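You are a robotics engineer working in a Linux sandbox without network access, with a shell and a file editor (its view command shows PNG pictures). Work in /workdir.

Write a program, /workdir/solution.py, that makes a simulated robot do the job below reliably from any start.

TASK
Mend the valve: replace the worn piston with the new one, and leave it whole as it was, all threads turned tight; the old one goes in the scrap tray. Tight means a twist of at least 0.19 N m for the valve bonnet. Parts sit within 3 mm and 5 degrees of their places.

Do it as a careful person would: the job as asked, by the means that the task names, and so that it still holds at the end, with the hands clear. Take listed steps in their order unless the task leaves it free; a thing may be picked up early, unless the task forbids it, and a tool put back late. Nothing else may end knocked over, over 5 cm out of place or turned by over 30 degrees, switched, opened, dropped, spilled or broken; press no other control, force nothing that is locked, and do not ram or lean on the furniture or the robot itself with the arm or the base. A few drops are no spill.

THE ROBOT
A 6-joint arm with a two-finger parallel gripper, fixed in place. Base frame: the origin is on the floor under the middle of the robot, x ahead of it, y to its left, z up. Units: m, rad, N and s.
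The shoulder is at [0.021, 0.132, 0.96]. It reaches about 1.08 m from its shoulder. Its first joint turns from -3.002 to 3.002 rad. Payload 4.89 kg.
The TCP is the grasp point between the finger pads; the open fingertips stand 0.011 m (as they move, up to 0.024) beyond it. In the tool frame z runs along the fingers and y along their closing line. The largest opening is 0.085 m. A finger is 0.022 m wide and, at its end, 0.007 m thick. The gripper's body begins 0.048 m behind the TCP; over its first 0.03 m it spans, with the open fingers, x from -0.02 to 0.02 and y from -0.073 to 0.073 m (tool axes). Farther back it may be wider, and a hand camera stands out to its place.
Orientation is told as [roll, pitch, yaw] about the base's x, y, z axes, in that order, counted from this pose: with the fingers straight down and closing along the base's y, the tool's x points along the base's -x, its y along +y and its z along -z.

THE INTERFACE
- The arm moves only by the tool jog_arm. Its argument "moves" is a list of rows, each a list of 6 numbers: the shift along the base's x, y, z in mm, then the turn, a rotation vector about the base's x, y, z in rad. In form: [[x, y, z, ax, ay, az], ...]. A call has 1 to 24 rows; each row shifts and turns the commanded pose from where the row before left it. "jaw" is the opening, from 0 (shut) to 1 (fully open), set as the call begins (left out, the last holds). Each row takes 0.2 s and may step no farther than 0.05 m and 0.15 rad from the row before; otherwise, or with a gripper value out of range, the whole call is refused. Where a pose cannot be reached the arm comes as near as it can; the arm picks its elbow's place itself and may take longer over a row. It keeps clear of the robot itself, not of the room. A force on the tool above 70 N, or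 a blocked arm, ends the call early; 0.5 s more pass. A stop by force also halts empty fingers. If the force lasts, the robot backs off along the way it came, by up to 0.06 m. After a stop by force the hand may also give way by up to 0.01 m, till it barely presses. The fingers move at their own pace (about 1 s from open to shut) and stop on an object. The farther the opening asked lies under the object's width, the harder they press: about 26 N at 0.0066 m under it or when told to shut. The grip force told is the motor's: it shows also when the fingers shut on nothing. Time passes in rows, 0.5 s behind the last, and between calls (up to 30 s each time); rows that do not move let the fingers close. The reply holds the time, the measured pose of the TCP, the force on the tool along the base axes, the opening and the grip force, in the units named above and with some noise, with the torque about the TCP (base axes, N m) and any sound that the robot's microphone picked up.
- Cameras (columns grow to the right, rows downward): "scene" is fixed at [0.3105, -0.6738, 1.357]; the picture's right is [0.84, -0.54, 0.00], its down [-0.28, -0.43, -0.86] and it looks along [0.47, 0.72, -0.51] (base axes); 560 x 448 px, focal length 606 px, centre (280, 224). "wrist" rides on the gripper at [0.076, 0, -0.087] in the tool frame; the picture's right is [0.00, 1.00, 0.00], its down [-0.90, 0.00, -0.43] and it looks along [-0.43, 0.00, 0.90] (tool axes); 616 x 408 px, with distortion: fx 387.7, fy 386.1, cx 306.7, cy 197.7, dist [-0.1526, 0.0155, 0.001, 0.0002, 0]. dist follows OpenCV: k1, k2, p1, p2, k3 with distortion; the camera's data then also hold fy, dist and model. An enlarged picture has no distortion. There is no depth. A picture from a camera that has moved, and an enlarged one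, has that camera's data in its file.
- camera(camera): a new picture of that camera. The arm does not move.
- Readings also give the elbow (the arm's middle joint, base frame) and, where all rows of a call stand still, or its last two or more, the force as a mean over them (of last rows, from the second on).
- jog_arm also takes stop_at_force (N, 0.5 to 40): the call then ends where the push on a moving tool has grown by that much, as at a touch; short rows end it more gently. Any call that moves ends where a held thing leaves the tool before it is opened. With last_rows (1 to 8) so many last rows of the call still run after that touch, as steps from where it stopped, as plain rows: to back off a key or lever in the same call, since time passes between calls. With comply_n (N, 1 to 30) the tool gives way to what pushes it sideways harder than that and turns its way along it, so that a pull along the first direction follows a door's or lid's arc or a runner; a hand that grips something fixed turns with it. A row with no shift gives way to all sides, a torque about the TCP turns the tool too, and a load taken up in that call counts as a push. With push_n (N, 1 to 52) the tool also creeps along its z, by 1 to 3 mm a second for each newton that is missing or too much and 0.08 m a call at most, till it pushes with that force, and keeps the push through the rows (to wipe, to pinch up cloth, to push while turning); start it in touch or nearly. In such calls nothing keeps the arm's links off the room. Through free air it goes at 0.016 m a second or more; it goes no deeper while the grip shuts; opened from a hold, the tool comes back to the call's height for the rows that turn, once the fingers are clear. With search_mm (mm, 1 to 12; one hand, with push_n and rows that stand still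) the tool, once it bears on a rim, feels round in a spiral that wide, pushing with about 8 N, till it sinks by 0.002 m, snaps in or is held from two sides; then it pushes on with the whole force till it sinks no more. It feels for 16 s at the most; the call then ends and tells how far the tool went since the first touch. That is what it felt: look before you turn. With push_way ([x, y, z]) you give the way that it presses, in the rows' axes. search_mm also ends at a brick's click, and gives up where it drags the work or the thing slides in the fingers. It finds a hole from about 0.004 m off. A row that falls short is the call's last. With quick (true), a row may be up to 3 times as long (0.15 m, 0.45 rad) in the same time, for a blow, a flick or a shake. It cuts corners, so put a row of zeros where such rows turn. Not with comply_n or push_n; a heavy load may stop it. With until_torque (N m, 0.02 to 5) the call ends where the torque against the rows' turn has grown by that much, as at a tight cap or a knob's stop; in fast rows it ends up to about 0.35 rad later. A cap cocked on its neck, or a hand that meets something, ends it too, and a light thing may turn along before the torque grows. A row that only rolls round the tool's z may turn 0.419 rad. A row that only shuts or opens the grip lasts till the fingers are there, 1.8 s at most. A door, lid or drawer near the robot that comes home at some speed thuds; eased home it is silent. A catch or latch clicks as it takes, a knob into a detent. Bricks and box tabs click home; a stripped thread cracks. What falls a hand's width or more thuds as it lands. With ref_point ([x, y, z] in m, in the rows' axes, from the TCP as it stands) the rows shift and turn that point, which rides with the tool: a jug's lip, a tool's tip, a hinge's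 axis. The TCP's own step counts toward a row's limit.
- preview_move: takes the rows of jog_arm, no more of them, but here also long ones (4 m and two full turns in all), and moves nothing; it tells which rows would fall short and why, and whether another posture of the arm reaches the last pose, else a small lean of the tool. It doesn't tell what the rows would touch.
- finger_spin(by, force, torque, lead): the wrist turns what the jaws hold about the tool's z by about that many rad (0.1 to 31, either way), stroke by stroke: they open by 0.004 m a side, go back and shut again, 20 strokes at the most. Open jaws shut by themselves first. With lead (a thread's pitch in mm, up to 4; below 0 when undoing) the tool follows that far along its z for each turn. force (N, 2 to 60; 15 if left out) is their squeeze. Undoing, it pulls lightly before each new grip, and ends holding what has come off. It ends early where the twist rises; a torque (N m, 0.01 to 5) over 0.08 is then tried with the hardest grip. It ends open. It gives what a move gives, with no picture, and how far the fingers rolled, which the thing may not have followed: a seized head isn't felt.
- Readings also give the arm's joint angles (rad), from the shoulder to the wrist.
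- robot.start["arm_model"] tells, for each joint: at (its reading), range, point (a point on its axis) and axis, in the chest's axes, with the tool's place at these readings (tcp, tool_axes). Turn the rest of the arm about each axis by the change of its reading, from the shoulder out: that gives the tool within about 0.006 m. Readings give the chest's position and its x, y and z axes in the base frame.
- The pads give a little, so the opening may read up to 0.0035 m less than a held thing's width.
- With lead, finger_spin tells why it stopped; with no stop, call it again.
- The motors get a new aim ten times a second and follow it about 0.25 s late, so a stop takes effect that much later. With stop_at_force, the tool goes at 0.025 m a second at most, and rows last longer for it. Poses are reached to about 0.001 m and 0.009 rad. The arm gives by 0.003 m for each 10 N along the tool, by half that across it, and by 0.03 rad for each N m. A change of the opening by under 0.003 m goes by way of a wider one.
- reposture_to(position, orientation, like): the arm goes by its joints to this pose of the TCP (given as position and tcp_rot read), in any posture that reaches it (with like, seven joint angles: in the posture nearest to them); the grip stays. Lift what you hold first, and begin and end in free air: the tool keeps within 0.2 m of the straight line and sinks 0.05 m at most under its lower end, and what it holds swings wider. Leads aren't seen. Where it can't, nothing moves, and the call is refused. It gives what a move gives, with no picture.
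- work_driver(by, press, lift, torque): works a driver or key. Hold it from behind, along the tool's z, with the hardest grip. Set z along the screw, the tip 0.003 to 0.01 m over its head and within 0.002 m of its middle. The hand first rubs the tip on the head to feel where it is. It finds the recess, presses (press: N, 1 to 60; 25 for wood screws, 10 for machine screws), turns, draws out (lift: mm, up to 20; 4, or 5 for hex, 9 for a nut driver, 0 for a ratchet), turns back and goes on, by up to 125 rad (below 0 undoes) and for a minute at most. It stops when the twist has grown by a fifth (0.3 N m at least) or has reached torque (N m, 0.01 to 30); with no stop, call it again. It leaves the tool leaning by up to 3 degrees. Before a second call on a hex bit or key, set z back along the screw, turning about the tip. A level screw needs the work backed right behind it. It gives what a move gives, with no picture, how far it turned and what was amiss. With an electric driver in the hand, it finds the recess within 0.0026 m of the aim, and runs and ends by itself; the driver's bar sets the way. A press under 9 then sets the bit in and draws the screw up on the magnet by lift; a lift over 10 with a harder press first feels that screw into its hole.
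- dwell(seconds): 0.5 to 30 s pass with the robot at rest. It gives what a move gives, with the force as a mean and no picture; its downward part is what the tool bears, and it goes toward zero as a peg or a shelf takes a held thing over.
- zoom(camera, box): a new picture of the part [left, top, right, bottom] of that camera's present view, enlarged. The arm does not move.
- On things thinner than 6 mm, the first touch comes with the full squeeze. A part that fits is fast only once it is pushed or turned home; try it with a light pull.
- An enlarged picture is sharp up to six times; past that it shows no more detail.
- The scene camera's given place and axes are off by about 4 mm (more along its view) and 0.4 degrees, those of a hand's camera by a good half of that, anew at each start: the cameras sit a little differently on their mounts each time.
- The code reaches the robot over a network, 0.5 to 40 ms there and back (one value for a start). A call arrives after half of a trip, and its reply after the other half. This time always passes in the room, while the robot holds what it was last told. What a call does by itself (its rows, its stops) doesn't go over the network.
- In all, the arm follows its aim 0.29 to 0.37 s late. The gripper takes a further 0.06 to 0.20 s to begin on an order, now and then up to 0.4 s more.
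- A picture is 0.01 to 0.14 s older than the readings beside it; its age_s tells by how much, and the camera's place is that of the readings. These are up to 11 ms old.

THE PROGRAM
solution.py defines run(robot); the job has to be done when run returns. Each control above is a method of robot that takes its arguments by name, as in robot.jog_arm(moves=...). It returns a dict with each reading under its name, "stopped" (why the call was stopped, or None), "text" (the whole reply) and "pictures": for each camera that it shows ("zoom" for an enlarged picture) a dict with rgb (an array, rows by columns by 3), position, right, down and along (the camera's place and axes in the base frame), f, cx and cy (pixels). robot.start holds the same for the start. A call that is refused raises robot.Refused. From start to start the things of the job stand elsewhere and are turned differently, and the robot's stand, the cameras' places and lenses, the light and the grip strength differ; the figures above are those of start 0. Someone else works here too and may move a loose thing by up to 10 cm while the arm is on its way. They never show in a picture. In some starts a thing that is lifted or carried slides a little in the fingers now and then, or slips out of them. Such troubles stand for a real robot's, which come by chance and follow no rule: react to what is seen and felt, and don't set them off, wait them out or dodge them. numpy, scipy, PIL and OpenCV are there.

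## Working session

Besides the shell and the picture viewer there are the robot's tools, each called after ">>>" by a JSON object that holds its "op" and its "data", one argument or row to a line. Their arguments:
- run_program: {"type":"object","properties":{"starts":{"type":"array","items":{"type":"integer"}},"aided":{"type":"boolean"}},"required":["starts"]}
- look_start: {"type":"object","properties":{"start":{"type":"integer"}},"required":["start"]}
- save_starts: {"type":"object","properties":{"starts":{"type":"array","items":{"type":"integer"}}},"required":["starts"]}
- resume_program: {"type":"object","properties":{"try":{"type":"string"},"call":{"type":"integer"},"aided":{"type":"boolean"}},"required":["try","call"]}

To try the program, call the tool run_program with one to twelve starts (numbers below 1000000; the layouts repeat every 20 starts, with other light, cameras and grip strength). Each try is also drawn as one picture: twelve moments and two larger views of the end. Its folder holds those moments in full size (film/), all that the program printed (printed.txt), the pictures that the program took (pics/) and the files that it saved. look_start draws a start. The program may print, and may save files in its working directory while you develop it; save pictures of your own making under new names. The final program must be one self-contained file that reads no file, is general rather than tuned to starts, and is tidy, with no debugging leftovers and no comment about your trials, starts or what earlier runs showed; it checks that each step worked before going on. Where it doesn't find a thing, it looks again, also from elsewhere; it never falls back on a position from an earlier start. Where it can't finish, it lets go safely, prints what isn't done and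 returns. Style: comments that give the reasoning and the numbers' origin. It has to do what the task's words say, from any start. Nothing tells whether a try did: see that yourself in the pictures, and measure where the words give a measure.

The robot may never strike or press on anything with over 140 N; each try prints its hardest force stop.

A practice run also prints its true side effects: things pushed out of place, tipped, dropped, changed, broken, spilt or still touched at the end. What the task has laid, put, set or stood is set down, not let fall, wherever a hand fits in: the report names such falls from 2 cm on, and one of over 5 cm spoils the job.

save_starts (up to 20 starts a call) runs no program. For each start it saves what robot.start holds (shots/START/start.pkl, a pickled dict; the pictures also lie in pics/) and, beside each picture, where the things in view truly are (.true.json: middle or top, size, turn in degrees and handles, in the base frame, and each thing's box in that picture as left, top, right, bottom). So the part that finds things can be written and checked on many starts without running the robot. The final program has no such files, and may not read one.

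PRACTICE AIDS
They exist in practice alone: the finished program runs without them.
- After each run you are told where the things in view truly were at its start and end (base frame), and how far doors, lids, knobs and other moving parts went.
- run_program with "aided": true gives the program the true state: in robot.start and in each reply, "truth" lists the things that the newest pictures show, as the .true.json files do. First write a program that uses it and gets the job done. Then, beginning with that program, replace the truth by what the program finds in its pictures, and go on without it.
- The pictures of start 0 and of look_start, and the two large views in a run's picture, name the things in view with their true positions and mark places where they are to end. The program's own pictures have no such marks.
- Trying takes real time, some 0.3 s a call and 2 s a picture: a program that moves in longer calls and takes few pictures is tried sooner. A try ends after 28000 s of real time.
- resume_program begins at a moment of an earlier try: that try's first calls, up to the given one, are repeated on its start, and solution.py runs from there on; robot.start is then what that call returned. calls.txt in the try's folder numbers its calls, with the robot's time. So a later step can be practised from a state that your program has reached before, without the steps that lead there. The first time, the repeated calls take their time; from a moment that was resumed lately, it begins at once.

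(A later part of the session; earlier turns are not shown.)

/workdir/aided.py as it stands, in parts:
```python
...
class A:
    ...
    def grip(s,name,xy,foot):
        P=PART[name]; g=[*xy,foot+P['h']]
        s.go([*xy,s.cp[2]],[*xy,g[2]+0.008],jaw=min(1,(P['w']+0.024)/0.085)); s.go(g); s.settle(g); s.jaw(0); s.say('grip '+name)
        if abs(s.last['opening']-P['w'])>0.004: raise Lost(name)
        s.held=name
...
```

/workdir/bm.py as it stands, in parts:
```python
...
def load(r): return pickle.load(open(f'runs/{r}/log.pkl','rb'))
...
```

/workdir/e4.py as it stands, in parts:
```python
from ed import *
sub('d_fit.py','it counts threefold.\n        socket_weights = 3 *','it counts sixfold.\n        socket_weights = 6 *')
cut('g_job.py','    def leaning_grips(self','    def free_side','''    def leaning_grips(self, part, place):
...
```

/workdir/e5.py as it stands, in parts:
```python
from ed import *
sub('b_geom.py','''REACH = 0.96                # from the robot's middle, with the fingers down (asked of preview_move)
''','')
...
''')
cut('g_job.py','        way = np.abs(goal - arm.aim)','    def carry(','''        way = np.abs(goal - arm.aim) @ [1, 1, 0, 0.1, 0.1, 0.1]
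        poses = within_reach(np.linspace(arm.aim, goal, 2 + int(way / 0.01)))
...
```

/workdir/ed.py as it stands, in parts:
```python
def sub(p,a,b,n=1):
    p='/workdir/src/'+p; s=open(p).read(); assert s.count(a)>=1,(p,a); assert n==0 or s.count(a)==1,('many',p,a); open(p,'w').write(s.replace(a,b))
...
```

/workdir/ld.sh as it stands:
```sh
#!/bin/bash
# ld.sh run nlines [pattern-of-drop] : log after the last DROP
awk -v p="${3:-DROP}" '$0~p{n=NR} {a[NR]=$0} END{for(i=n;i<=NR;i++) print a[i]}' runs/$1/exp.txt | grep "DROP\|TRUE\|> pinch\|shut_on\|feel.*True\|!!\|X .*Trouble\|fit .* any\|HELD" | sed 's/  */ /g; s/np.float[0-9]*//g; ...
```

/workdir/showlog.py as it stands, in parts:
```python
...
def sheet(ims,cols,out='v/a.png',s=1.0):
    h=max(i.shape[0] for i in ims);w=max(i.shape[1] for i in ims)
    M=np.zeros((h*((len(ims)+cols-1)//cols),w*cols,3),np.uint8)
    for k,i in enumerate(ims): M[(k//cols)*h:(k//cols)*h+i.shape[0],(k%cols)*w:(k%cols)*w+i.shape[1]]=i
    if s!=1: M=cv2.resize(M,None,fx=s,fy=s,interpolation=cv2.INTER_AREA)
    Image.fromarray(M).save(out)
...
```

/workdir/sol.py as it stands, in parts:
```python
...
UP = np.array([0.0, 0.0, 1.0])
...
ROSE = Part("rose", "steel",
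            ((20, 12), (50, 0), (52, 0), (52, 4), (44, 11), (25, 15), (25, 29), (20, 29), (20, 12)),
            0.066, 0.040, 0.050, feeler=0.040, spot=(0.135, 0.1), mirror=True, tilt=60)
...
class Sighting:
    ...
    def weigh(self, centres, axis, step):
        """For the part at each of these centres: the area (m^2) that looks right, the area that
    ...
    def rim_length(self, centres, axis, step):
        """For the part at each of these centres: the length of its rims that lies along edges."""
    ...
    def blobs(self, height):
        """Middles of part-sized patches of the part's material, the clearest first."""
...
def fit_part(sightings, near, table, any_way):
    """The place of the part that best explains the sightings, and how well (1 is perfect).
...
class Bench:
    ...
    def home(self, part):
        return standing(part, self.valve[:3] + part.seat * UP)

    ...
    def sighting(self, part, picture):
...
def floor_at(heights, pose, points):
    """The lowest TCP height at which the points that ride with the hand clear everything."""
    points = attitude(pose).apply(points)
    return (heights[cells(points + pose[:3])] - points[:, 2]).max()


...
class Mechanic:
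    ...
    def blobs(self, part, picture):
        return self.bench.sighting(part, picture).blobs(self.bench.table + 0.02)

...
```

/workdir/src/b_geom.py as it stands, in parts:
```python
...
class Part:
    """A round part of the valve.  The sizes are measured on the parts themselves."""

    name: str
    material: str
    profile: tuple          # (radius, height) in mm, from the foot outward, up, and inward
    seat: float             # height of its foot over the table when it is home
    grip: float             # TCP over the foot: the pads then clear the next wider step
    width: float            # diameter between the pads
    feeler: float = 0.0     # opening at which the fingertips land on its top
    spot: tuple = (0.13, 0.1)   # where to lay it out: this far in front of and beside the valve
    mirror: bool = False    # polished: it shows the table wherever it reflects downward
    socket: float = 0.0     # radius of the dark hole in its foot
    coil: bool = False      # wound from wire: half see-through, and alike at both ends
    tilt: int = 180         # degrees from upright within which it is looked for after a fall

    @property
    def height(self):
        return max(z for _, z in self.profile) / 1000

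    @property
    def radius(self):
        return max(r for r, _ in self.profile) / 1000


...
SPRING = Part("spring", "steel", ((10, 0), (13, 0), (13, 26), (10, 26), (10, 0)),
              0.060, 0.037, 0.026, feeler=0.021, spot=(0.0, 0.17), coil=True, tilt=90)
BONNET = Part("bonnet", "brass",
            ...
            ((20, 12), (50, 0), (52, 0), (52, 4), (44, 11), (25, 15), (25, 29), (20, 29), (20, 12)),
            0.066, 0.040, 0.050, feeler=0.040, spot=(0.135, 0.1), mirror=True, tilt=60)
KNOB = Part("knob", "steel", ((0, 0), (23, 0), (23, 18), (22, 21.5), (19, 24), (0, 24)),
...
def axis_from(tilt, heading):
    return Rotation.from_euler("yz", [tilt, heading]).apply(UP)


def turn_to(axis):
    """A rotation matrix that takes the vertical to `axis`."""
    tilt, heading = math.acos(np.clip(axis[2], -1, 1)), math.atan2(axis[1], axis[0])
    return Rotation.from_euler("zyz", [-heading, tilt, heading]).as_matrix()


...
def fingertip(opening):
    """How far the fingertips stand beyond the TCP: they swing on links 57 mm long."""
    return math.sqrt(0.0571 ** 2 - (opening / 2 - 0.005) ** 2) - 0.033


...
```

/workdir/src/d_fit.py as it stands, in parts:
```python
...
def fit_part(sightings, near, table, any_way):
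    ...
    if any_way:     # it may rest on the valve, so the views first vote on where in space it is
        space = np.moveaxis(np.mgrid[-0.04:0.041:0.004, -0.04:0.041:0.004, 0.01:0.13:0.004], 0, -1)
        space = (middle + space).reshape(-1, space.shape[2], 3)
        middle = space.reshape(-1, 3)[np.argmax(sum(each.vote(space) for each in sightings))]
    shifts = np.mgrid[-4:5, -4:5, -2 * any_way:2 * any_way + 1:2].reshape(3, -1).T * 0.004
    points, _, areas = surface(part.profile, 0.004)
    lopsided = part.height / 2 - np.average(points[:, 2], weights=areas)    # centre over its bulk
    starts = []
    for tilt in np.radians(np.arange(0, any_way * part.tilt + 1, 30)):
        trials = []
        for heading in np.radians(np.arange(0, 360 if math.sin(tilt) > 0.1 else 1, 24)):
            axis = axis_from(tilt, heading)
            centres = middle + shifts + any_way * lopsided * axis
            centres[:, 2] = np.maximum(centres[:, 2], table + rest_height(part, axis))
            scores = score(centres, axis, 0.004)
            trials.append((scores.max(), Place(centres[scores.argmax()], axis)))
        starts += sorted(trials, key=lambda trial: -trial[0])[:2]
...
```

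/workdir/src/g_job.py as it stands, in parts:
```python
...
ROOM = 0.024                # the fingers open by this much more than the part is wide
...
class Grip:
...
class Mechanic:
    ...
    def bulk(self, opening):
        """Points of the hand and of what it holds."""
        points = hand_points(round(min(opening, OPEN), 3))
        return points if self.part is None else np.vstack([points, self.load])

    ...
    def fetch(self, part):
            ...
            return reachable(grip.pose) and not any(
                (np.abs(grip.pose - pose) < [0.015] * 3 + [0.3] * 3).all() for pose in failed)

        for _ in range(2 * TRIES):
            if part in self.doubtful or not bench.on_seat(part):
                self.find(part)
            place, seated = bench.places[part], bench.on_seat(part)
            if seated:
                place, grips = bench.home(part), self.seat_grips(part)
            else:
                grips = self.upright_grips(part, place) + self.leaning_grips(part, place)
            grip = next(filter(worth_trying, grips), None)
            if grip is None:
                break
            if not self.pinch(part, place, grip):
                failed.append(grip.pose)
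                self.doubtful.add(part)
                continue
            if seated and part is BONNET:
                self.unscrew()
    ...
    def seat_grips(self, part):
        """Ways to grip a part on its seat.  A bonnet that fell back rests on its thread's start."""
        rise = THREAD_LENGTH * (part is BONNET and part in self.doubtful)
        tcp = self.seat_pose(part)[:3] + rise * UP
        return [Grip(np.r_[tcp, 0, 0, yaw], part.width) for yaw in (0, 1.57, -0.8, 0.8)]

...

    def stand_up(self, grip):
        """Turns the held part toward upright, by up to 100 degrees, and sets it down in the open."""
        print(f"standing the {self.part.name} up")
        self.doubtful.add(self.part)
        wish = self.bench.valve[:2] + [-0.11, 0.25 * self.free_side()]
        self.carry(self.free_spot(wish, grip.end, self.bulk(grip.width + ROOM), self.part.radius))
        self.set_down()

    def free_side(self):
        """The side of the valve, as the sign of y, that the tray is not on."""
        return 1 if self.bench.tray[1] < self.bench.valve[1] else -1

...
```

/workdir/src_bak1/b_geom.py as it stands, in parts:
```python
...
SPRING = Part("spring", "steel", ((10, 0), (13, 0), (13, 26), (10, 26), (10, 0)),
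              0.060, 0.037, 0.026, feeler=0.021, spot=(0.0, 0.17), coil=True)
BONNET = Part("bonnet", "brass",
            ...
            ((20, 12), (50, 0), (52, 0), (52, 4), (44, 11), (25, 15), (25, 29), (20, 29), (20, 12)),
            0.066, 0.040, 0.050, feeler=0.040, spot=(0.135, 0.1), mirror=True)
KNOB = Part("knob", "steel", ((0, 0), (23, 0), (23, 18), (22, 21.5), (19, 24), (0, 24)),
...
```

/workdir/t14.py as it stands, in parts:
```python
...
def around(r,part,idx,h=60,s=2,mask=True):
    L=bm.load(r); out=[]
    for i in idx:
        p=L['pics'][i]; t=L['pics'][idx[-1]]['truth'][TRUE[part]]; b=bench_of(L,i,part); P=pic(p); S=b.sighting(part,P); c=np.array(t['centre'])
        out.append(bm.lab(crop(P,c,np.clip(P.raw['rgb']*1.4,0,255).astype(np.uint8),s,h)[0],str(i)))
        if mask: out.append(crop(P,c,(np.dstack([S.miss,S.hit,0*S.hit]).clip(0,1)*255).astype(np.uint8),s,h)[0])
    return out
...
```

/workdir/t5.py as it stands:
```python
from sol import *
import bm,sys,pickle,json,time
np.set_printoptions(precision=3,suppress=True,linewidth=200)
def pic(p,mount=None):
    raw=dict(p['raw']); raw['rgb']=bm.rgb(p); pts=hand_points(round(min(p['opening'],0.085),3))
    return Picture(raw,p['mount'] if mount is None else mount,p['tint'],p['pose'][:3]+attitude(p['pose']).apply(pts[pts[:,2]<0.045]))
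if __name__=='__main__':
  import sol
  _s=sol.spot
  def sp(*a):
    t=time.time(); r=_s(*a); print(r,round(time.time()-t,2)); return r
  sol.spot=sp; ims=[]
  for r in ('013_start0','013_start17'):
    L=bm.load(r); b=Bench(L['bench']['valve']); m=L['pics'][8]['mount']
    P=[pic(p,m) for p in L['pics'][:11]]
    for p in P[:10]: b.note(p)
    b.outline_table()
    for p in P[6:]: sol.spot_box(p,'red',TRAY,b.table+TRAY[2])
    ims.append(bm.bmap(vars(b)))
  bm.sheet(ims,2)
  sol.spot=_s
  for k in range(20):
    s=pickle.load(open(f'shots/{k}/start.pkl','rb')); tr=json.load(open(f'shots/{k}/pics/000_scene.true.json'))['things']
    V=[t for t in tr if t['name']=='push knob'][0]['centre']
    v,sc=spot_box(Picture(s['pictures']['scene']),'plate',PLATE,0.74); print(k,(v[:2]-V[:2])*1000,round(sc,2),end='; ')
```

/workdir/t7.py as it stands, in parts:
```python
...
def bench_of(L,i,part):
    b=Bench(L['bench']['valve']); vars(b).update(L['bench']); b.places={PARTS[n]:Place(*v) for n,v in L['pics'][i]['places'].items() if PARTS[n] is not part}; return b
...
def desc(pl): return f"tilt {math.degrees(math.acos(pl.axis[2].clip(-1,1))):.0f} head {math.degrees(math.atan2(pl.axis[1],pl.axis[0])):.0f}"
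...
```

>>> {"op": "run_program", "data": {
  "starts": [200,201,202,203,204,205,206,207,208,209,210,211]
}}

```text
start 200: the program ran to its end; ended at 722 s after 369 calls; force stops 0; side effects: none; picture: runs/027_start200/film.png
truly, at the start (base frame, m): new piston middle [0.694, -0.01, 0.771], turned 69.0 degrees; chrome rose middle [0.79, 0.1, 0.821], turned -90.0 degrees; push knob middle [0.79, 0.1, 0.848], turned -90.0 degrees; scrap top [0.782, -0.239, 0.744], turned -145.0 degrees; scrap tray middle [0.782, -0.239, 0.757], turned -145.0 degrees
truly, at the end (base frame, m): chrome rose middle [0.791, 0.1, 0.821], turned -90.0 degrees; push knob middle [0.79, 0.1, 0.848], turned -90.0 degrees; worn piston middle [0.755, -0.244, 0.775], turned -164.0 degrees; scrap top [0.782, -0.239, 0.744], turned -145.0 degrees; scrap tray middle [0.782, -0.239, 0.757], turned -145.0 degrees
the worn piston slipped
standing the worn piston up
The valve is mended.
robot time 721.8 real 1052 pics 54

start 201: the program ran to its end; ended at 518 s after 293 calls; force stops 0; side effects: none; picture: runs/027_start201/film.png
truly, at the start (base frame, m): new piston middle [0.73, -0.154, 0.771], turned 53.0 degrees; chrome rose middle [0.84, 0.0, 0.821], turned -90.0 degrees; push knob middle [0.84, 0.0, 0.848], turned -90.0 degrees; scrap top [0.906, -0.233, 0.744], turned -79.0 degrees
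truly, at the end (base frame, m): chrome rose middle [0.84, -0.001, 0.821], turned -90.0 degrees; push knob middle [0.84, 0.0, 0.848], turned -90.0 degrees; worn piston middle [0.891, -0.208, 0.775], turned -90.0 degrees; scrap top [0.906, -0.233, 0.744], turned -79.0 degrees
The valve is mended.
robot time 517.8 real 742 pics 38

start 202: the program ran to its end; ended at 607 s after 337 calls; force stops 0; side effects: none; picture: runs/027_start202/film.png
truly, at the start (base frame, m): new piston middle [0.619, -0.257, 0.771], turned -77.0 degrees; chrome rose middle [0.79, -0.1, 0.821], turned -90.0 degrees; push knob middle [0.79, -0.1, 0.848], turned -90.0 degrees; scrap top [0.799, -0.346, 0.744], turned -92.0 degrees
truly, at the end (base frame, m): chrome rose middle [0.79, -0.101, 0.821], turned -90.0 degrees; push knob middle [0.79, -0.1, 0.848], turned -90.0 degrees; worn piston middle [0.794, -0.314, 0.775], turned -90.0 degrees; scrap top [0.8, -0.346, 0.744], turned -92.0 degrees
The valve is mended.
robot time 607.0 real 854 pics 44

start 203: the program ran to its end; ended at 542 s after 320 calls; force stops 0; side effects: none; picture: runs/027_start203/film.png
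truly, at the start (base frame, m): new piston middle [0.55, -0.158, 0.771], turned 104.0 degrees; chrome rose middle [0.74, -0.05, 0.821], turned -90.0 degrees; push knob middle [0.74, -0.05, 0.848], turned -90.0 degrees; scrap top [0.703, -0.313, 0.744], turned -55.0 degrees; scrap tray middle [0.703, -0.313, 0.757], turned -55.0 degrees; valve leaflet middle [0.952, -0.033, 0.873], turned -102.0 degrees
truly, at the end (base frame, m): chrome rose middle [0.74, -0.051, 0.821], turned -90.0 degrees; push knob middle [0.74, -0.05, 0.848], turned -90.0 degrees; worn piston middle [0.688, -0.295, 0.775], turned -90.0 degrees; scrap top [0.703, -0.313, 0.744], turned -55.0 degrees; scrap tray middle [0.703, -0.313, 0.757], turned -55.0 degrees; valve leaflet middle [0.952, -0.033, 0.873], turned -102.0 degrees
The valve is mended.
robot time 542.5 real 759 pics 41

start 204: the program ran to its end; ended at 575 s after 312 calls; force stops 0; side effects: none; picture: runs/027_start204/film.png
truly, at the start (base frame, m): new piston middle [0.593, -0.254, 0.771], turned 83.0 degrees; chrome rose middle [0.74, -0.05, 0.821], turned -90.0 degrees; push knob middle [0.74, -0.05, 0.848], turned -90.0 degrees; scrap top [0.792, -0.329, 0.744], turned 91.0 degrees
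truly, at the end (base frame, m): chrome rose middle [0.74, -0.05, 0.821], turned -90.0 degrees; push knob middle [0.74, -0.05, 0.848], turned -89.0 degrees; worn piston middle [0.784, -0.301, 0.775], turned -90.0 degrees; scrap top [0.792, -0.329, 0.744], turned 91.0 degrees
The valve is mended.
robot time 574.8 real 794 pics 44

start 205: the program ran to its end; ended at 553 s after 297 calls; force stops 0; side effects: none; picture: runs/027_start205/film.png
truly, at the start (base frame, m): new piston middle [0.623, -0.25, 0.771], turned 89.0 degrees; chrome rose middle [0.74, 0.05, 0.821], turned -90.0 degrees; push knob middle [0.74, 0.05, 0.848], turned -90.0 degrees; scrap top [0.747, -0.2, 0.744], turned -72.0 degrees
truly, at the end (base frame, m): chrome rose middle [0.74, 0.05, 0.821], turned -90.0 degrees; push knob middle [0.74, 0.05, 0.848], turned -90.0 degrees; worn piston middle [0.73, -0.176, 0.775], turned -90.0 degrees; scrap top [0.747, -0.2, 0.744], turned -72.0 degrees
The valve is mended.
robot time 552.6 real 755 pics 44

start 206: the program ran to its end; ended at 508 s after 272 calls; force stops 0; side effects: none; picture: runs/027_start206/film.png
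truly, at the start (base frame, m): new piston middle [0.781, -0.023, 0.771], turned -118.0 degrees; chrome rose middle [0.89, 0.05, 0.821], turned -90.0 degrees; push knob middle [0.89, 0.05, 0.848], turned -90.0 degrees; scrap top [0.853, -0.173, 0.744], turned -96.0 degrees
truly, at the end (base frame, m): chrome rose middle [0.891, 0.05, 0.821], turned -90.0 degrees; push knob middle [0.89, 0.05, 0.848], turned -90.0 degrees; worn piston middle [0.845, -0.143, 0.775], turned -90.0 degrees; scrap top [0.853, -0.173, 0.744], turned -96.0 degrees
The valve is mended.
robot time 508.1 real 759 pics 38

start 207: the program ran to its end; ended at 513 s after 292 calls; force stops 0; side effects: none; picture: runs/027_start207/film.png
truly, at the start (base frame, m): new piston middle [0.677, -0.068, 0.771], turned -36.0 degrees; chrome rose middle [0.79, -0.1, 0.821], turned -90.0 degrees; push knob middle [0.79, -0.1, 0.848], turned -90.0 degrees; scrap top [0.896, -0.342, 0.744], turned -77.0 degrees
truly, at the end (base frame, m): chrome rose middle [0.79, -0.101, 0.821], turned -89.0 degrees; push knob middle [0.79, -0.1, 0.848], turned -90.0 degrees; worn piston middle [0.881, -0.32, 0.775], turned -90.0 degrees; scrap top [0.896, -0.342, 0.744], turned -77.0 degrees
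The valve is mended.
robot time 513.4 real 765 pics 38

start 208: the program ran to its end; ended at 879 s after 459 calls; force stops 0; side effects: none; picture: runs/027_start208/film.png
truly, at the start (base frame, m): new piston middle [0.674, -0.188, 0.771], turned 99.0 degrees; chrome rose middle [0.74, 0.0, 0.821], turned -90.0 degrees; push knob middle [0.74, 0.0, 0.848], turned -90.0 degrees; scrap top [0.772, -0.311, 0.744], turned -93.0 degrees
truly, at the end (base frame, m): chrome rose middle [0.74, -0.001, 0.821], turned -90.0 degrees; push knob middle [0.74, 0.0, 0.848], turned -116.0 degrees; worn piston middle [0.762, -0.28, 0.775], turned -90.0 degrees; scrap top [0.772, -0.311, 0.744], turned -93.0 degrees
the knob slipped
the knob slipped
the spring slipped
The valve is mended.
robot time 878.7 real 1195 pics 82

start 209: the program ran to its end; ended at 793 s after 403 calls; force stops 0; side effects: none; picture: runs/027_start209/film.png
truly, at the start (base frame, m): new piston middle [0.659, -0.201, 0.771], turned -56.0 degrees; chrome rose middle [0.84, -0.05, 0.821], turned -90.0 degrees; push knob middle [0.84, -0.05, 0.848], turned -90.0 degrees; scrap top [0.854, -0.364, 0.744], turned -79.0 degrees
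truly, at the end (base frame, m): chrome rose middle [0.84, -0.051, 0.821], turned -91.0 degrees; push knob middle [0.84, -0.05, 0.848], turned -130.0 degrees; worn piston middle [0.839, -0.34, 0.775], turned -90.0 degrees; scrap top [0.854, -0.364, 0.744], turned -79.0 degrees
the rose slipped
the bonnet slipped
the knob slipped
The valve is mended.
robot time 792.6 real 1107 pics 63

start 210: the program ran to its end; ended at 583 s after 329 calls; force stops 0; side effects: none; picture: runs/027_start210/film.png
truly, at the start (base frame, m): new piston middle [0.523, -0.107, 0.771], turned -158.0 degrees; chrome rose middle [0.69, 0.0, 0.821], turned -90.0 degrees; push knob middle [0.69, 0.0, 0.848], turned -90.0 degrees; scrap top [0.644, -0.262, 0.744], turned 128.0 degrees; valve leaflet middle [0.916, -0.027, 0.873], turned -93.0 degrees
truly, at the end (base frame, m): chrome rose middle [0.69, -0.001, 0.821], turned -86.0 degrees; push knob middle [0.69, 0.0, 0.848], turned -90.0 degrees; worn piston middle [0.619, -0.248, 0.775], turned -90.0 degrees; scrap top [0.645, -0.262, 0.744], turned 128.0 degrees; valve leaflet middle [0.916, -0.027, 0.873], turned -93.0 degrees
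The valve is mended.
robot time 582.7 real 820 pics 44

start 211: the program ran to its end; ended at 582 s after 317 calls; force stops 0; side effects: none; picture: runs/027_start211/film.png
truly, at the start (base frame, m): new piston middle [0.698, -0.11, 0.771], turned 175.0 degrees; chrome rose middle [0.79, 0.05, 0.821], turned -90.0 degrees; push knob middle [0.79, 0.05, 0.848], turned -90.0 degrees; scrap top [0.87, -0.25, 0.744], turned 40.0 degrees
truly, at the end (base frame, m): chrome rose middle [0.79, 0.05, 0.821], turned -90.0 degrees; push knob middle [0.79, 0.05, 0.848], turned -90.0 degrees; worn piston middle [0.847, -0.259, 0.775], turned -90.0 degrees; scrap top [0.871, -0.251, 0.744], turned 40.0 degrees
The valve is mended.
robot time 581.8 real 848 pics 44
```

View /workdir/runs/027_start209/film.png

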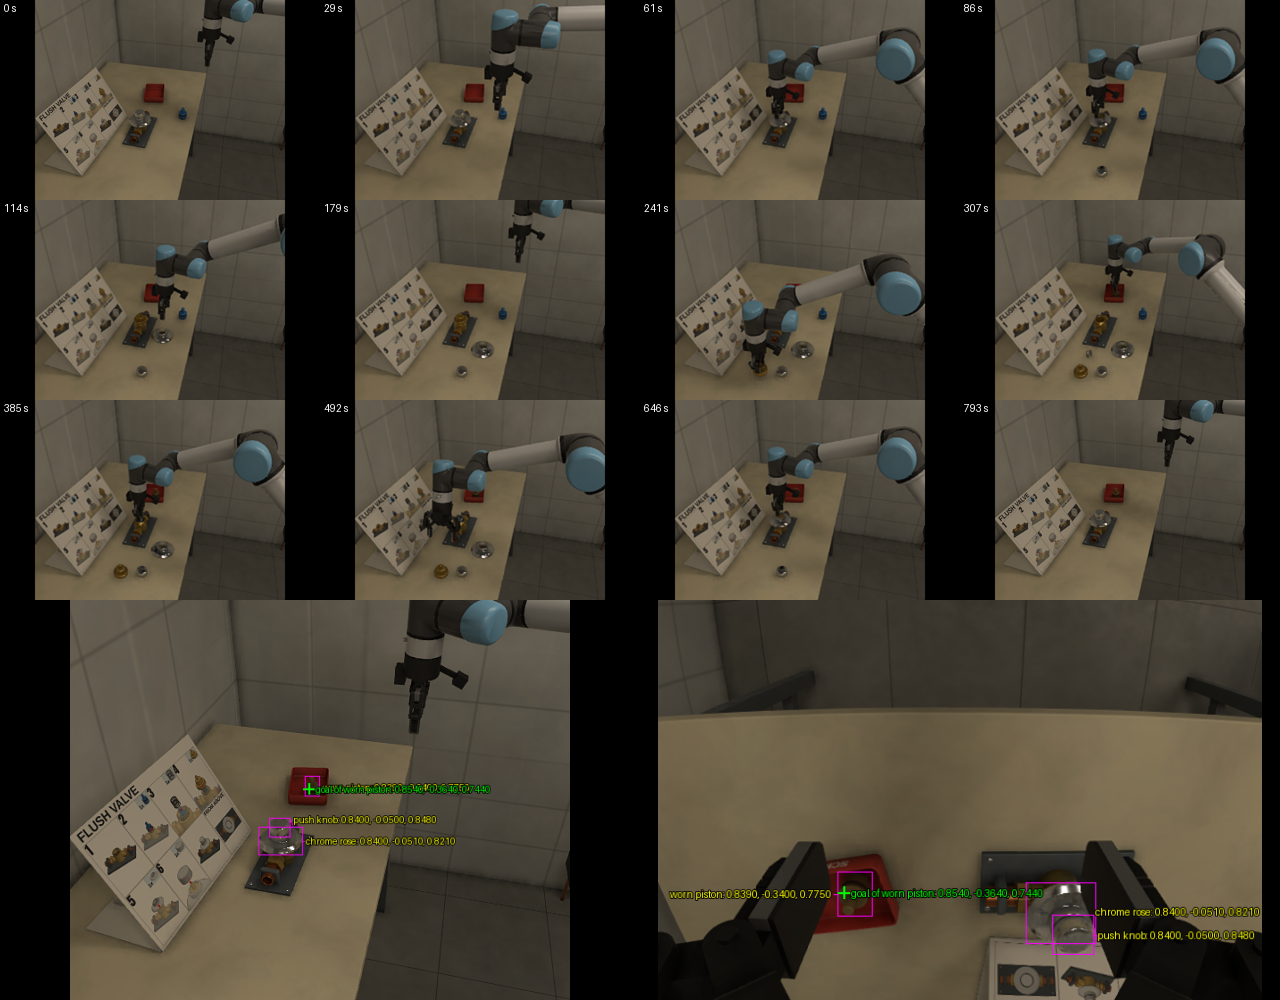

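```bash
cd /workdir && python nat.py 027 | cut -c1-130; grep -h "twist =" runs/027_*/exp.txt | awk '{print $4}' | tr '\n' ' ' | cut -c1-1200; echo; grep -h "is_seated =" runs/027_*/exp.txt | awk '{print $4}' | sort | uniq -c; grep -h '!!' runs/027_*/exp.txt | sed 's/|.*//; s/[0-9.]\+/N/g; s/^ *//' | sort | uniq -c | sort -rn | cut -c1-220 | head -20
```

```text
027_start200 scrap carry [ 0.012 -0.281  0.119] 
027_start208 take_off knob carry [0.017 0.001 0.147] 
027_start208 take_off knob carry [0.025 0.198 0.047] 
027_start208 put_on spring carry [0.081 0.054 0.049] 
027_start209 take_off rose carry [-0.128  0.035  0.066] 
027_start209 put_on bonnet carry [0.006 0.001 0.14 ] 
027_start209 put_on knob carry [0.077 0.141 0.041] 

     60 True
     12 !! ['stopped in row N: the torque grew by the amount asked; the commanded pose is now the measured one'] 
     12 !! ['heard: snap'] 
     12 !! ['heard: pop'] 
      7 !! ['stopped in row N: the held thing left the tool; the commanded pose is now the measured one'] 
      1 !! ['the tool went since the first touch: [-N, N, N]', 'stopped in row N: it sank and bears again, or is held from two sides; the commanded pose is now the measured one'] 
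```

```bash
cd /workdir && cat t14.py t8.py cases.py bm.py droptest.py ed.py; for r in 025_start6 025_start16; do ./ld.sh $r 8 "DROP rose"; done
```

```text
from t8 import *
import sys
def around(r,part,idx,h=60,s=2,mask=True):
    L=bm.load(r); out=[]
    for i in idx:
        p=L['pics'][i]; t=L['pics'][idx[-1]]['truth'][TRUE[part]]; b=bench_of(L,i,part); P=pic(p); S=b.sighting(part,P); c=np.array(t['centre'])
        out.append(bm.lab(crop(P,c,np.clip(P.raw['rgb']*1.4,0,255).astype(np.uint8),s,h)[0],str(i)))
        if mask: out.append(crop(P,c,(np.dstack([S.miss,S.hit,0*S.hit]).clip(0,1)*255).astype(np.uint8),s,h)[0])
    return out
def after_drop(r):
    ls=open(f'runs/{r}/exp.txt').read().split('\n'); k=max(i for i,l in enumerate(ls) if 'DROP' in l)
    return [(int(l.split()[1])) for l in ls[k:] if l.strip().startswith('pic ')], [l.strip()[:90] for l in ls[k:] if l.strip().startswith(('pic ','fit ','> examine'))]
if __name__=='__main__':
    for r in ('024_start1','024_start7','024_start19'): print(r,*after_drop(r)[1][:12],sep='\n')
from t7 import *
def case(r,i,part,n=4,anyway=True,h=70,s=2):
    L=bm.load(r); b=bench_of(L,i,part); t=L['pics'][i+n-1]['truth'][TRUE[part]]; t0=time.time()
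    ss=[b.sighting(part,pic(p)) for p in L['pics'][i:i+n]]; bl=[x for x in ss[0].blobs(b.table+0.02) if np.linalg.norm(x-t['centre'][:2])<0.04]
    near=bl[0] if bl else np.array(t['centre'][:2])
    pl,q=fit_part(ss,near,b.table if anyway else b.ground(near),anyway)
    print(r,i,part.name,'err',np.round((pl.centre-t['centre'])*1000,1),desc(pl),'true',t['tilt'],t['yaw'],'q %.2f'%q,'t %.1f'%(time.time()-t0),'' if bl else 'NOBLOB')
    return show(ss,part,pl,t['centre'],h,s)
if __name__=='__main__':
    ims=[]
    for i in (19,35,40): ims+=case('015_start7',i,KNOB,h=60)
    bm.sheet(ims,5)
import glob,re,pickle,numpy as np,sys
import bm
TR={"knob": "push knob", "rose": "chrome rose", "bonnet": "valve bonnet", "spring": "valve spring","worn piston": "worn piston", "new piston": "new piston"}
out=[]
for d in sorted(glob.glob('runs/01[4-9]_*')+glob.glob('runs/0[2-9]*')):
    try: L=bm.load(d[5:])
    except Exception: continue
    last=None
    for l in open(d+'/exp.txt'):
        l=l.strip()
        if l.startswith('pic '): last=int(l.split()[1])
        m=re.match(r'fit (.*) (\d) (any|up) P\(\[([^\]]*)\] tilt (\d+) head (\S+)\) q (\S+)',l)
        if m:
            n=int(m.group(2)); c=np.array(m.group(4).split(),float); t=L['pics'][last]['truth'].get(TR[m.group(1)])
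            out.append(dict(run=d[5:],i=last-n+1,n=n,part=m.group(1),c=c,tilt=int(m.group(5)),q=float(m.group(7)),t=t,V=L['bench']['valve']))
pickle.dump(out,open('cases.pkl','wb'))
if __name__=='__main__':
  for c in out:
    if c['n']>1 and c['t'] and np.linalg.norm(c['c'][:2]-c['t']['centre'][:2])<0.04 and c['run']>=sys.argv[1]:
        e=(c['c']-c['t']['centre'])*1000; bad=np.abs(e).max()>2.5 or min(abs(c['tilt']-c['t']['tilt']),abs(180-c['tilt']-c['t']['tilt']) if c['part']=='spring' else 999)>9
        if bad: print(c['run'],c['i'],c['part'],np.round(e,1),c['tilt'],c['t']['tilt'],c['q'],np.round(c['t']['centre']-c['V'][:3],3))
  print(len([c for c in out if c['n']>1 and c['t'] and np.linalg.norm(c['c'][:2]-c['t']['centre'][:2])<0.04]))
import pickle,sys,numpy as np,cv2
from showlog import sheet,lab
def load(r): return pickle.load(open(f'runs/{r}/log.pkl','rb'))
def rgb(p): return cv2.imdecode(p['raw']['rgb'],cv2.IMREAD_UNCHANGED)
def bmap(b):
    b=dict(b); b['viewed']=b['views']>0.5; b['bare']=b['bare']/np.maximum(b['views'],1)>0.5
    im=np.zeros(b['bare'].shape+(3,),np.uint8); im[b['viewed']]=(70,70,70); im[b['top']]=(0,110,0); im[b['bare']&b['top']]=(120,200,120); im[b['bare']&~b['top']]=(200,200,0)
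    im[...,2]=np.maximum(im[...,2],b['leaflet']/0.27*255); return cv2.resize(im,None,fx=1.9,fy=1.9,interpolation=cv2.INTER_NEAREST)
if __name__=='__main__':
    L=load(sys.argv[1]); ims=[lab(rgb(L['pics'][i]),str(i)) for i in eval(sys.argv[2])]
    sheet(ims+[bmap(L['bench'])],int(sys.argv[3]),s=float(sys.argv[4]))
# drop each rolling part once from high up, leave it, and report where all ended
def run(robot):
    m = Mechanic(_Robot(robot)); done = []
    try:
        m.find_valve(); m.survey(); b = m.bench
        if FRONT:
            r0 = b.route; b.route = lambda s, g, f, rolls: r0(s, g, f, False)
        for part in (KNOB, ROSE, BONNET, SPRING, WORN):
            try:
                if not m.lift_off(part): break
                if FRONT: object.__setattr__(part, "spot", (0.135, 0.16 if part is not ROSE else 0.3))
                if part is WORN: m.lay_in_tray()
                else: m.lay_out()
            except Slipped:
                done.append((part, m.arm.pose[:3] - b.valve[:3])); m.after_slip(); b.places.pop(part, None)
                m.look(b.valve[:2], FAR); t = _KNOWN.get(_TRUE[part.name])
                if t is not None and part is not WORN and b.at_valve(np.array(t["centre"])) and t["centre"][2] > 0.78:
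                    _KNOWN.clear(); m.look(b.valve[:2], MIDWAY); t = _KNOWN.get(_TRUE[part.name])
                    if t is not None and b.at_valve(np.array(t["centre"])) and t["centre"][2] > 0.78: break
    except Trouble as e: _say("TROUBLE", e)
    _KNOWN.clear()
    for p in m.overview_points((-0.45, -0.1, 0.2, 0.45)): m.look(p, FAR)
    for part, at in done:
        t = _KNOWN.get(_TRUE[part.name])
        _say("RESULT", part.name, np.round(at, 3), None if t is None else (np.round(np.array(t["centre"]) - b.valve[:3], 3).tolist(), t["tilt"], "room %.3f" % b.room()[cells(np.array(t["centre"]))]))
    _pickle.dump(dict(pics=_PICS, bench={k: v for k, v in vars(b).items() if k not in ("places", "route")}), open("log.pkl", "wb"))
def sub(p,a,b,n=1):
    p='/workdir/src/'+p; s=open(p).read(); assert s.count(a)>=1,(p,a); assert n==0 or s.count(a)==1,('many',p,a); open(p,'w').write(s.replace(a,b))
def cut(p,a,b,new):
    p='/workdir/src/'+p; s=open(p).read(); i=s.index(a); j=len(s) if b is None else s.index(b,i); open(p,'w').write(s[:i]+new+s[j:])
 DROP rose row 1 of 17 V+ [-0.043 0.005 0.161]
 fit rose 4 any P([0.7645 0.0535 0.7682] tilt 17 head -174) q 0.76
 TRUE rose err mm [-2.5 -0.5 14.2] tilt 180 yaw -96.0
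 > pinch rose P([0.7645 0.0535 0.7682] tilt 17 head -174) G([0.764 0.053 0.794 0. 0. 0. ] w0.050 end None c0.0)
 < shut_on 0.0500 0.0030 = False  p[ 0.7644 0.0532 0.7941 0.004 0.003 -0.005 ] o0.0 F[-0.1, -0.3, 0.0] Tz0.05
 fit rose 4 any P([0.7658 0.0531 0.7686] tilt 16 head -174) q 0.78
 TRUE rose err mm [-1.2 -0.9 14.6] tilt 180 yaw -96.0
 > pinch rose P([0.7658 0.0531 0.7686] tilt 16 head -174) G([0.766 0.053 0.794 0. 0. 0.5 ] w0.050 end None c0.0)

 DROP rose row 1 of 18 V+ [-0.045 -0.004 0.162]
 fit rose 4 any P([ 0.8142 -0.0443 0.7947] tilt 68 head 2) q 0.06
 fit rose 4 any P([ 0.6607 -0.0898 0.7677] tilt 16 head -98) q 0.77
 TRUE rose err mm [ 0.7 -1.8 13.7] tilt 180 yaw -14.0
 > pinch rose P([ 0.6607 -0.0898 0.7677] tilt 16 head -98) G([ 0.661 -0.09 0.793 0. 0. 0. ] w0.050 end None c0.0)
 < shut_on 0.0500 0.0030 = False  p[ 0.6609 -0.0896 0.7934 -0.002 0. 0.002 ] o0.0001 F[0.3, 0.1, -0.6] Tz-0.03
 fit rose 4 any P([ 0.66 -0.0889 0.777 ] tilt 6 head -151) q 0.81
 TRUE rose err mm [ 0. -0.9 23. ] tilt 180 yaw -14.0
```

```bash
cd /workdir && cat t7.py | head -40; python cases.py 999; cat > t15.py <<'E'
from t8 import *
import pickle,multiprocessing as mp
C=[c for c in pickle.load(open('cases.pkl','rb')) if c['part']=='rose' and c['n']==4 and c['t'] and np.linalg.norm(c['c'][:2]-c['t']['centre'][:2])<0.04]
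print(len(C),[(c['run'],c['i'],c['t']['tilt']) for c in C])
E
OMP_NUM_THREADS=1 python t15.py; nproc
```

```text
from t5 import *
from t3 import crop,outline,COL
from t2 import NAME
PARTS={p.name:p for p in NAME.values()}; TRUE={p:n for n,p in NAME.items()}
def bench_of(L,i,part):
    b=Bench(L['bench']['valve']); vars(b).update(L['bench']); b.places={PARTS[n]:Place(*v) for n,v in L['pics'][i]['places'].items() if PARTS[n] is not part}; return b
def show(ss,part,pl,c,h=70,s=2):
    out=[]
    for q in ss:
        a,o=crop(q.picture,c,np.clip(q.picture.raw['rgb']*1.5,0,255).astype(np.uint8),s,h); out.append(outline(q.picture,part,pl,a,o,s))
        e=(q.picture.project(np.array([pl.centre,pl.centre+pl.axis*part.height]))-o)*s; cv2.line(out[-1],tuple(e[0].astype(int)),tuple(e[1].astype(int)),(255,0,0),1)
    q=ss[0]; out.append(crop(q.picture,c,(np.dstack([q.miss,q.hit,0*q.hit]).clip(0,1)*255).astype(np.uint8),s,h)[0]); return out
def desc(pl): return f"tilt {math.degrees(math.acos(pl.axis[2].clip(-1,1))):.0f} head {math.degrees(math.atan2(pl.axis[1],pl.axis[0])):.0f}"
if __name__=='__main__':
  ims=[]
  for r,i,part in (('014_start9',46,SPRING),):
    L=bm.load(r); b=bench_of(L,i,part); t=L['pics'][i]['truth'][TRUE[part]]; t0=time.time()
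    ss=[b.sighting(part,pic(p)) for p in L['pics'][i:i+4]]; t1=time.time(); bl=ss[0].blobs(b.table+0.02); print(bl,t)
    pl,q=fit_part(ss,bl[0],b.table,True); print((pl.centre-t['centre'])*1000,desc(pl),q,t1-t0,time.time()-t1); ims+=show(ss,part,pl,t['centre'])
    for k in (31,32): print(b.sighting(part,pic(L['pics'][k])).blobs(b.table+0.02))
  for r in ('014_start7','014_start1','014_start17'):
    L=bm.load(r)
    for part in (SPRING,KNOB,ROSE,BONNET,NEW):
      c=[k for k,p in enumerate(L['pics']) if TRUE[part] in p['truth'] and p['truth'][TRUE[part]]['centre'][2]<0.78 and p['pose'][2]<0.93 and abs(p['pose'][3:]).max()<0.1 and np.linalg.norm(p['pose'][:2]-p['truth'][TRUE[part]]['centre'][:2])<0.01]
      i=c[0]; b=bench_of(L,i,part); t=L['pics'][i]['truth'][TRUE[part]]; s=b.sighting(part,pic(L['pics'][i])); bl=s.blobs(b.table+0.02)
      pl,q=fit_part([s],bl[0],b.table,False); print(r,part.name,len(bl),(pl.centre-t['centre'])*1000,round(q,2))
      if part is SPRING and r[-1]=='7' and r[-2]!='1': ims+=show([s],part,pl,t['centre'])
  bm.sheet(ims,5)
486
62 [('015_start1', 28, 0), ('015_start1', 33, 0), ('015_start10', 16, 0), ('015_start10', 21, 0), ('015_start12', 18, 0), ('015_start12', 23, 0), ('015_start4', 30, 5), ('015_start4', 35, 0), ('015_start5', 27, 0), ('015_start5', 33, 0), ('015_start6', 21, 0), ('015_start7', 128, 0), ('015_start7', 135, 0), ('016_start105', 44, 0), ('016_start105', 54, 0), ('016_start106', 16, 0), ('016_start106', 22, 0), ('016_start107', 37, 0), ('016_start111', 31, 0), ('019_start113', 21, 5), ('019_start115', 36, 180), ('019_start116', 30, 5), ('019_start117', 23, 29), ('019_start117', 27, 29), ('019_start117', 34, 0), ('019_start118', 30, 5), ('019_start118', 83, 0), ('019_start119', 23, 55), ('019_start119', 30, 51), ('019_start119',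 34, 0), ('019_start120', 21, 0), ('019_start120', 80, 0), ('019_start120', 84, 0), ('019_start123', 21, 5), ('019_start123', 26, 5), ('024_start5', 93, 5), ('024_start6', 35, 29), ('025_start12', 48, 64), ('025_start12', 52, 0), ('025_start16', 40, 180), ('025_start16', 44, 180), ('025_start16', 48, 180), ('025_start16', 52, 180), ('025_start16', 56, 180), ('025_start16', 60, 180), ('025_start16', 64, 180), ('025_start16', 68, 180), ('025_start16', 72, 180), ('025_start16', 76, 180), ('025_start17', 142, 0), ('025_start6', 31, 180), ('025_start6', 35, 180), ('025_start6', 39, 180), ('025_start6', 43, 180), ('025_start6', 47, 180), ('025_start6', 51, 180), ('025_start6', 55, 180), ('025_start6', 59, 180), ('025_start6', 63, 180), ('025_start6', 67, 180), ('025_start8', 29, 0), ('025_start8', 33, 0)]
2
```

```bash
cd /workdir && cat > t15.py <<'E'
from t8 import *
import pickle,multiprocessing as mp
C=[c for c in pickle.load(open('cases.pkl','rb')) if c['part']=='rose' and c['n']==4 and c['t'] and np.linalg.norm(c['c'][:2]-c['t']['centre'][:2])<0.04]
C=[c for c in C if not (c['run']=='025_start16' and c['i']>44) and not (c['run']=='025_start6' and c['i']>35)]
object.__setattr__(ROSE,'tilt',180)
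def one(c):
    L=bm.load(c['run']); i=c['i']; b=bench_of(L,i,ROSE); t=c['t']
    ss=[b.sighting(ROSE,pic(p)) for p in L['pics'][i:i+4]]; bl=[x for x in ss[0].blobs(b.table+0.02) if np.linalg.norm(x-t['centre'][:2])<0.04]
    near=bl[0] if bl else np.array(t['centre'][:2])
    pl,q=fit_part(ss,near,b.table,True)
    cen=np.array(t['centre'])[None].copy(); cen[0,2]=b.table+0.0145
    def sc(ax):
        r=[s.weigh(cen,ax,0.002) for s in ss]; return round(1e6*sum(x[0][0]-x[1][0] for x in r)), round(3e3*sum(s.rim_length(cen,ax,0.002)[0] for s in ss))
    return f"{c['run']} {i} err {np.round((pl.centre-t['centre'])*1000,1)} {desc(pl)} true {t['tilt']} q {q:.2f} up {sc(UP)} down {sc(-UP)}"
if __name__=='__main__':
    with mp.Pool(2) as p:
        for l in p.imap(one,C): print(l,flush=True)
E
OMP_NUM_THREADS=1 timeout 570 python t15.py 2>&1 | sed 's/  */ /g'
```

```text
015_start1 28 err [ 0.5 0.2 -0.3] tilt 0 head -13 true 0 q 0.90 up (16784, 9070) down (3143, 2856)
015_start1 33 err [0.9 0.2 0.1] tilt 0 head 29 true 0 q 0.90 up (16582, 9084) down (3192, 2979)
015_start10 16 err [0.7 0.5 0.1] tilt 0 head 75 true 0 q 0.90 up (16527, 8765) down (3267, 2934)
015_start10 21 err [ 1.5 0.2 -0.1] tilt 0 head -25 true 0 q 0.90 up (16447, 8736) down (3388, 3038)
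015_start12 18 err [ 0.1 0.6 -0.3] tilt 0 head -11 true 0 q 0.90 up (16600, 8620) down (2858, 2876)
015_start12 23 err [ 0.5 0.1 -0.2] tilt 0 head 30 true 0 q 0.90 up (16886, 8829) down (3043, 2851)
015_start4 30 err [ 0.8 -0. -1.1] tilt 4 head 176 true 5 q 0.88 up (15362, 8619) down (7515, 3748)
015_start4 35 err [ 0.2 -0.2 -0.7] tilt 0 head -28 true 0 q 0.87 up (16462, 9378) down (5785, 3228)
015_start5 27 err [ 0.2 -0.2 -0.1] tilt 0 head -82 true 0 q 0.89 up (16792, 8944) down (3478, 3166)
015_start5 33 err [0.3 0.3 0.1] tilt 0 head -18 true 0 q 0.90 up (16893, 8807) down (3179, 2891)
015_start6 21 err [ 0.7 -0.2 -0.4] tilt 0 head -75 true 0 q 0.90 up (16657, 8867) down (3108, 2897)
015_start7 128 err [ 0.7 -0.1 -0.3] tilt 0 head -109 true 0 q 0.90 up (17165, 9045) down (3505, 2927)
015_start7 135 err [ 0.4 0.3 -0.5] tilt 0 head -41 true 0 q 0.89 up (16462, 9337) down (3576, 3429)
016_start105 44 err [0.8 0.4 0.1] tilt 0 head 22 true 0 q 0.90 up (16517, 8367) down (3099, 2983)
016_start105 54 err [ 0.9 0.2 -0.2] tilt 0 head -4 true 0 q 0.87 up (15654, 9132) down (4154, 3469)
016_start106 16 err [ 0.2 -0.3 -0.6] tilt 1 head -78 true 0 q 0.90 up (17660, 8804) down (3368, 2760)
016_start106 22 err [ 0.1 -0.1 -0.2] tilt 0 head -75 true 0 q 0.90 up (17764, 8754) down (3377, 2783)
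016_start107 37 err [-0. 0.1 -0.2] tilt 0 head 0 true 0 q 0.90 up (17134, 8620) down (3147, 2969)
016_start111 31 err [ 0.5 0.4 -0.2] tilt 0 head 4 true 0 q 0.88 up (16131, 9206) down (3335, 3870)
019_start113 21 err [ 0.6 -0.4 -1.7] tilt 4 head -179 true 5 q 0.86 up (15190, 8320) down (7734, 3590)
019_start115 36 err [ 0.9 -0.3 0.2] tilt 179 head 6 true 180 q 0.87 up (14595, 5365) down (20476, 9012)
019_start116 30 err [ 0.3 0.8 -1.6] tilt 4 head -174 true 5 q 0.87 up (14858, 8853) down (7221, 3366)
019_start117 23 err [ 0.9 -0.2 -0.5] tilt 28 head 172 true 29 q 0.86 up (4192, 873) down (6163, 732)
019_start117 27 err [ 0.9 0. -0.7] tilt 28 head 169 true 29 q 0.86 up (4180, 673) down (6374, 726)
019_start117 34 err [ 0.4 0.3 -0.3] tilt 0 head -72 true 0 q 0.90 up (16862, 8940) down (3060, 3043)
019_start118 30 err [ 0.6 0.4 -1.3] tilt 4 head -173 true 5 q 0.87 up (15798, 8676) down (7833, 3574)
019_start118 83 err [ 0.1 -0.4 -0.5] tilt 0 head -24 true 0 q 0.88 up (16608, 9320) down (4740, 3917)
019_start119 23 err [ 0.7 0.6 -0.4] tilt 55 head -175 true 55 q 0.78 up (-4557, 818) down (-2047, 1303)
019_start119 30 err [ 1.1 -0.3 -0.2] tilt 52 head -164 true 51 q 0.80 up (-4257, 829) down (-2080, 1717)
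019_start119 34 err [ 0.9 -0.1 -0. ] tilt 0 head 28 true 0 q 0.90 up (16466, 8461) down (3140, 3232)
019_start120 21 err [ 1. 0.6 -0.3] tilt 1 head 13 true 0 q 0.87 up (15576, 8770) down (3977, 3804)
019_start120 80 err [ 0.2 -0.1 -0.2] tilt 1 head -52 true 0 q 0.87 up (11681, 6768) down (3282, 3130)
019_start120 84 err [1.3 0.7 0. ] tilt 0 head 32 true 0 q 0.90 up (16626, 8441) down (3211, 3030)
019_start123 21 err [ 0.5 -0.3 -1. ] tilt 4 head -175 true 5 q 0.85 up (13113, 8347) down (6747, 3238)
```

```bash
cd /workdir && cat > t16.py <<'E'
from t14 import *
ims=around('025_start6',ROSE,[31,32,33,34],h=100,s=1.5,mask=False)+around('025_start16',ROSE,[40,41,42,43],h=100,s=1.5,mask=False)+around('025_start8',ROSE,[29,30,31,32],h=100,s=1.5,mask=False)
bm.sheet(ims,4)
E
sed -i 's/s=1.5/s=2/g; s/h=100/h=85/g' t16.py; OMP_NUM_THREADS=1 python t16.py
```

```text
(no output)
```

```bash
cd /workdir && rm -rf src_bak2 && cp -r src src_bak2 && python - <<'E'
from ed import *
sub('b_geom.py','''    tilt: int = 180         # degrees from upright within which it is looked for after a fall
''','')
sub('b_geom.py',', coil=True, tilt=90)',', coil=True)')
sub('b_geom.py',', mirror=True, tilt=60)',', mirror=True)')
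sub('d_fit.py','np.arange(0, any_way * part.tilt + 1, 30)','np.arange(0, any_way * (90 if part.coil else 180) + 1, 30)')
sub('g_job.py','''                place, grips = bench.home(part), self.seat_grips(part)
''','''                place, grips = bench.home(part), self.seat_grips(part)
            elif part is ROSE and place.axis[2] < 0.2:
                grips = self.rim_grips(place)
''')
sub('g_job.py','''    def stand_up(self, grip):''','''    def rim_grips(self, place):
        """Ways to pinch the rim of the upturned rose, which is wider than the fingers open."""
        heights, side = self.bench.heights(spread=1, without=ROSE), self.free_side()
        grips, thickness = [], 0.006
        for heading in np.radians(np.arange(0, 360, 15)):
            # The rim slopes by 45 degrees; the fingers follow that slope for 11 mm.
            up, across, tip = np.array([axis_from(0.75 * math.pi, heading),
                                        -side * axis_from(0.25 * math.pi, heading),
                                        0.0445 * axis_from(1.715, heading)]) @ turn_to(place.axis).T
            turn = Rotation.from_matrix(np.c_[np.cross(across, up), across, up])
            pose = np.r_[place.centre + tip + fingertip(thickness) * up, turn.as_euler("xyz")]
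            blocked = max(floor_at(heights, pose, self.bulk(thickness + ROOM)) - pose[2], 0)
            # Rolled over by 110 degrees, it comes down on its far edge and tips onto its foot.
            grips.append(Grip(pose, thickness, (-1.13 * side, 0, 0),
                              200 * blocked - up[2] + 0.1 * abs(pose[5]), slack=0.004))
        return sorted(grips, key=lambda grip: grip.cost)

    def stand_up(self, grip):''')
E
grep -n "dwell" -A3 runs/025_start6/calls.txt | cut -c1-150 | head -20; grep -n "dwell" -A3 runs/025_start16/calls.txt | cut -c1-150 | head -20;  grep -n "dwell" -A3 runs/019_start115/calls.txt | cut -c1-150 | head -20; grep -n "DROP" runs/025_start6/exp.txt runs/025_start16/exp.txt runs/019_start115/exp.txt
```

```text
56:56 77.0 s dwell
57-57 77.0 s preview_move
58-58 80.0 s jog_arm
59-59 80.0 s camera
--
177:177 290.6 s dwell
178-178 290.6 s preview_move
179-179 292.9 s jog_arm
180-180 292.9 s camera
54:54 70.8 s dwell
55-55 70.8 s preview_move
56-56 73.9 s jog_arm
57-57 73.9 s camera
--
189:189 281.8 s dwell
190-190 281.8 s preview_move
191-191 284.6 s jog_arm
192-192 284.6 s camera
54:54 74.2 s dwell
55-55 74.3 s preview_move
56-56 76.9 s jog_arm
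57-57 76.9 s camera
--
166:166 281.6 s dwell
167-167 281.6 s preview_move
168-168 284.0 s jog_arm
169-169 284.0 s camera
runs/025_start6/exp.txt:43:      DROP knob row 11 of 26 V+ [0.05  0.14  0.081]
runs/025_start6/exp.txt:137:      DROP rose row 1 of 17 V+ [-0.043  0.005  0.161]
runs/025_start16/exp.txt:43:      DROP knob row 2 of 30 V+ [ 0.059 -0.001  0.136]
runs/025_start16/exp.txt:132:      DROP rose row 1 of 18 V+ [-0.045 -0.004  0.162]
runs/019_start115/exp.txt:44:      DROP knob row 1 of 24 V+ [-0.046 -0.     0.147]
runs/019_start115/exp.txt:133:      DROP rose row 2 of 29 V+ [-0.058  0.002  0.162]
```

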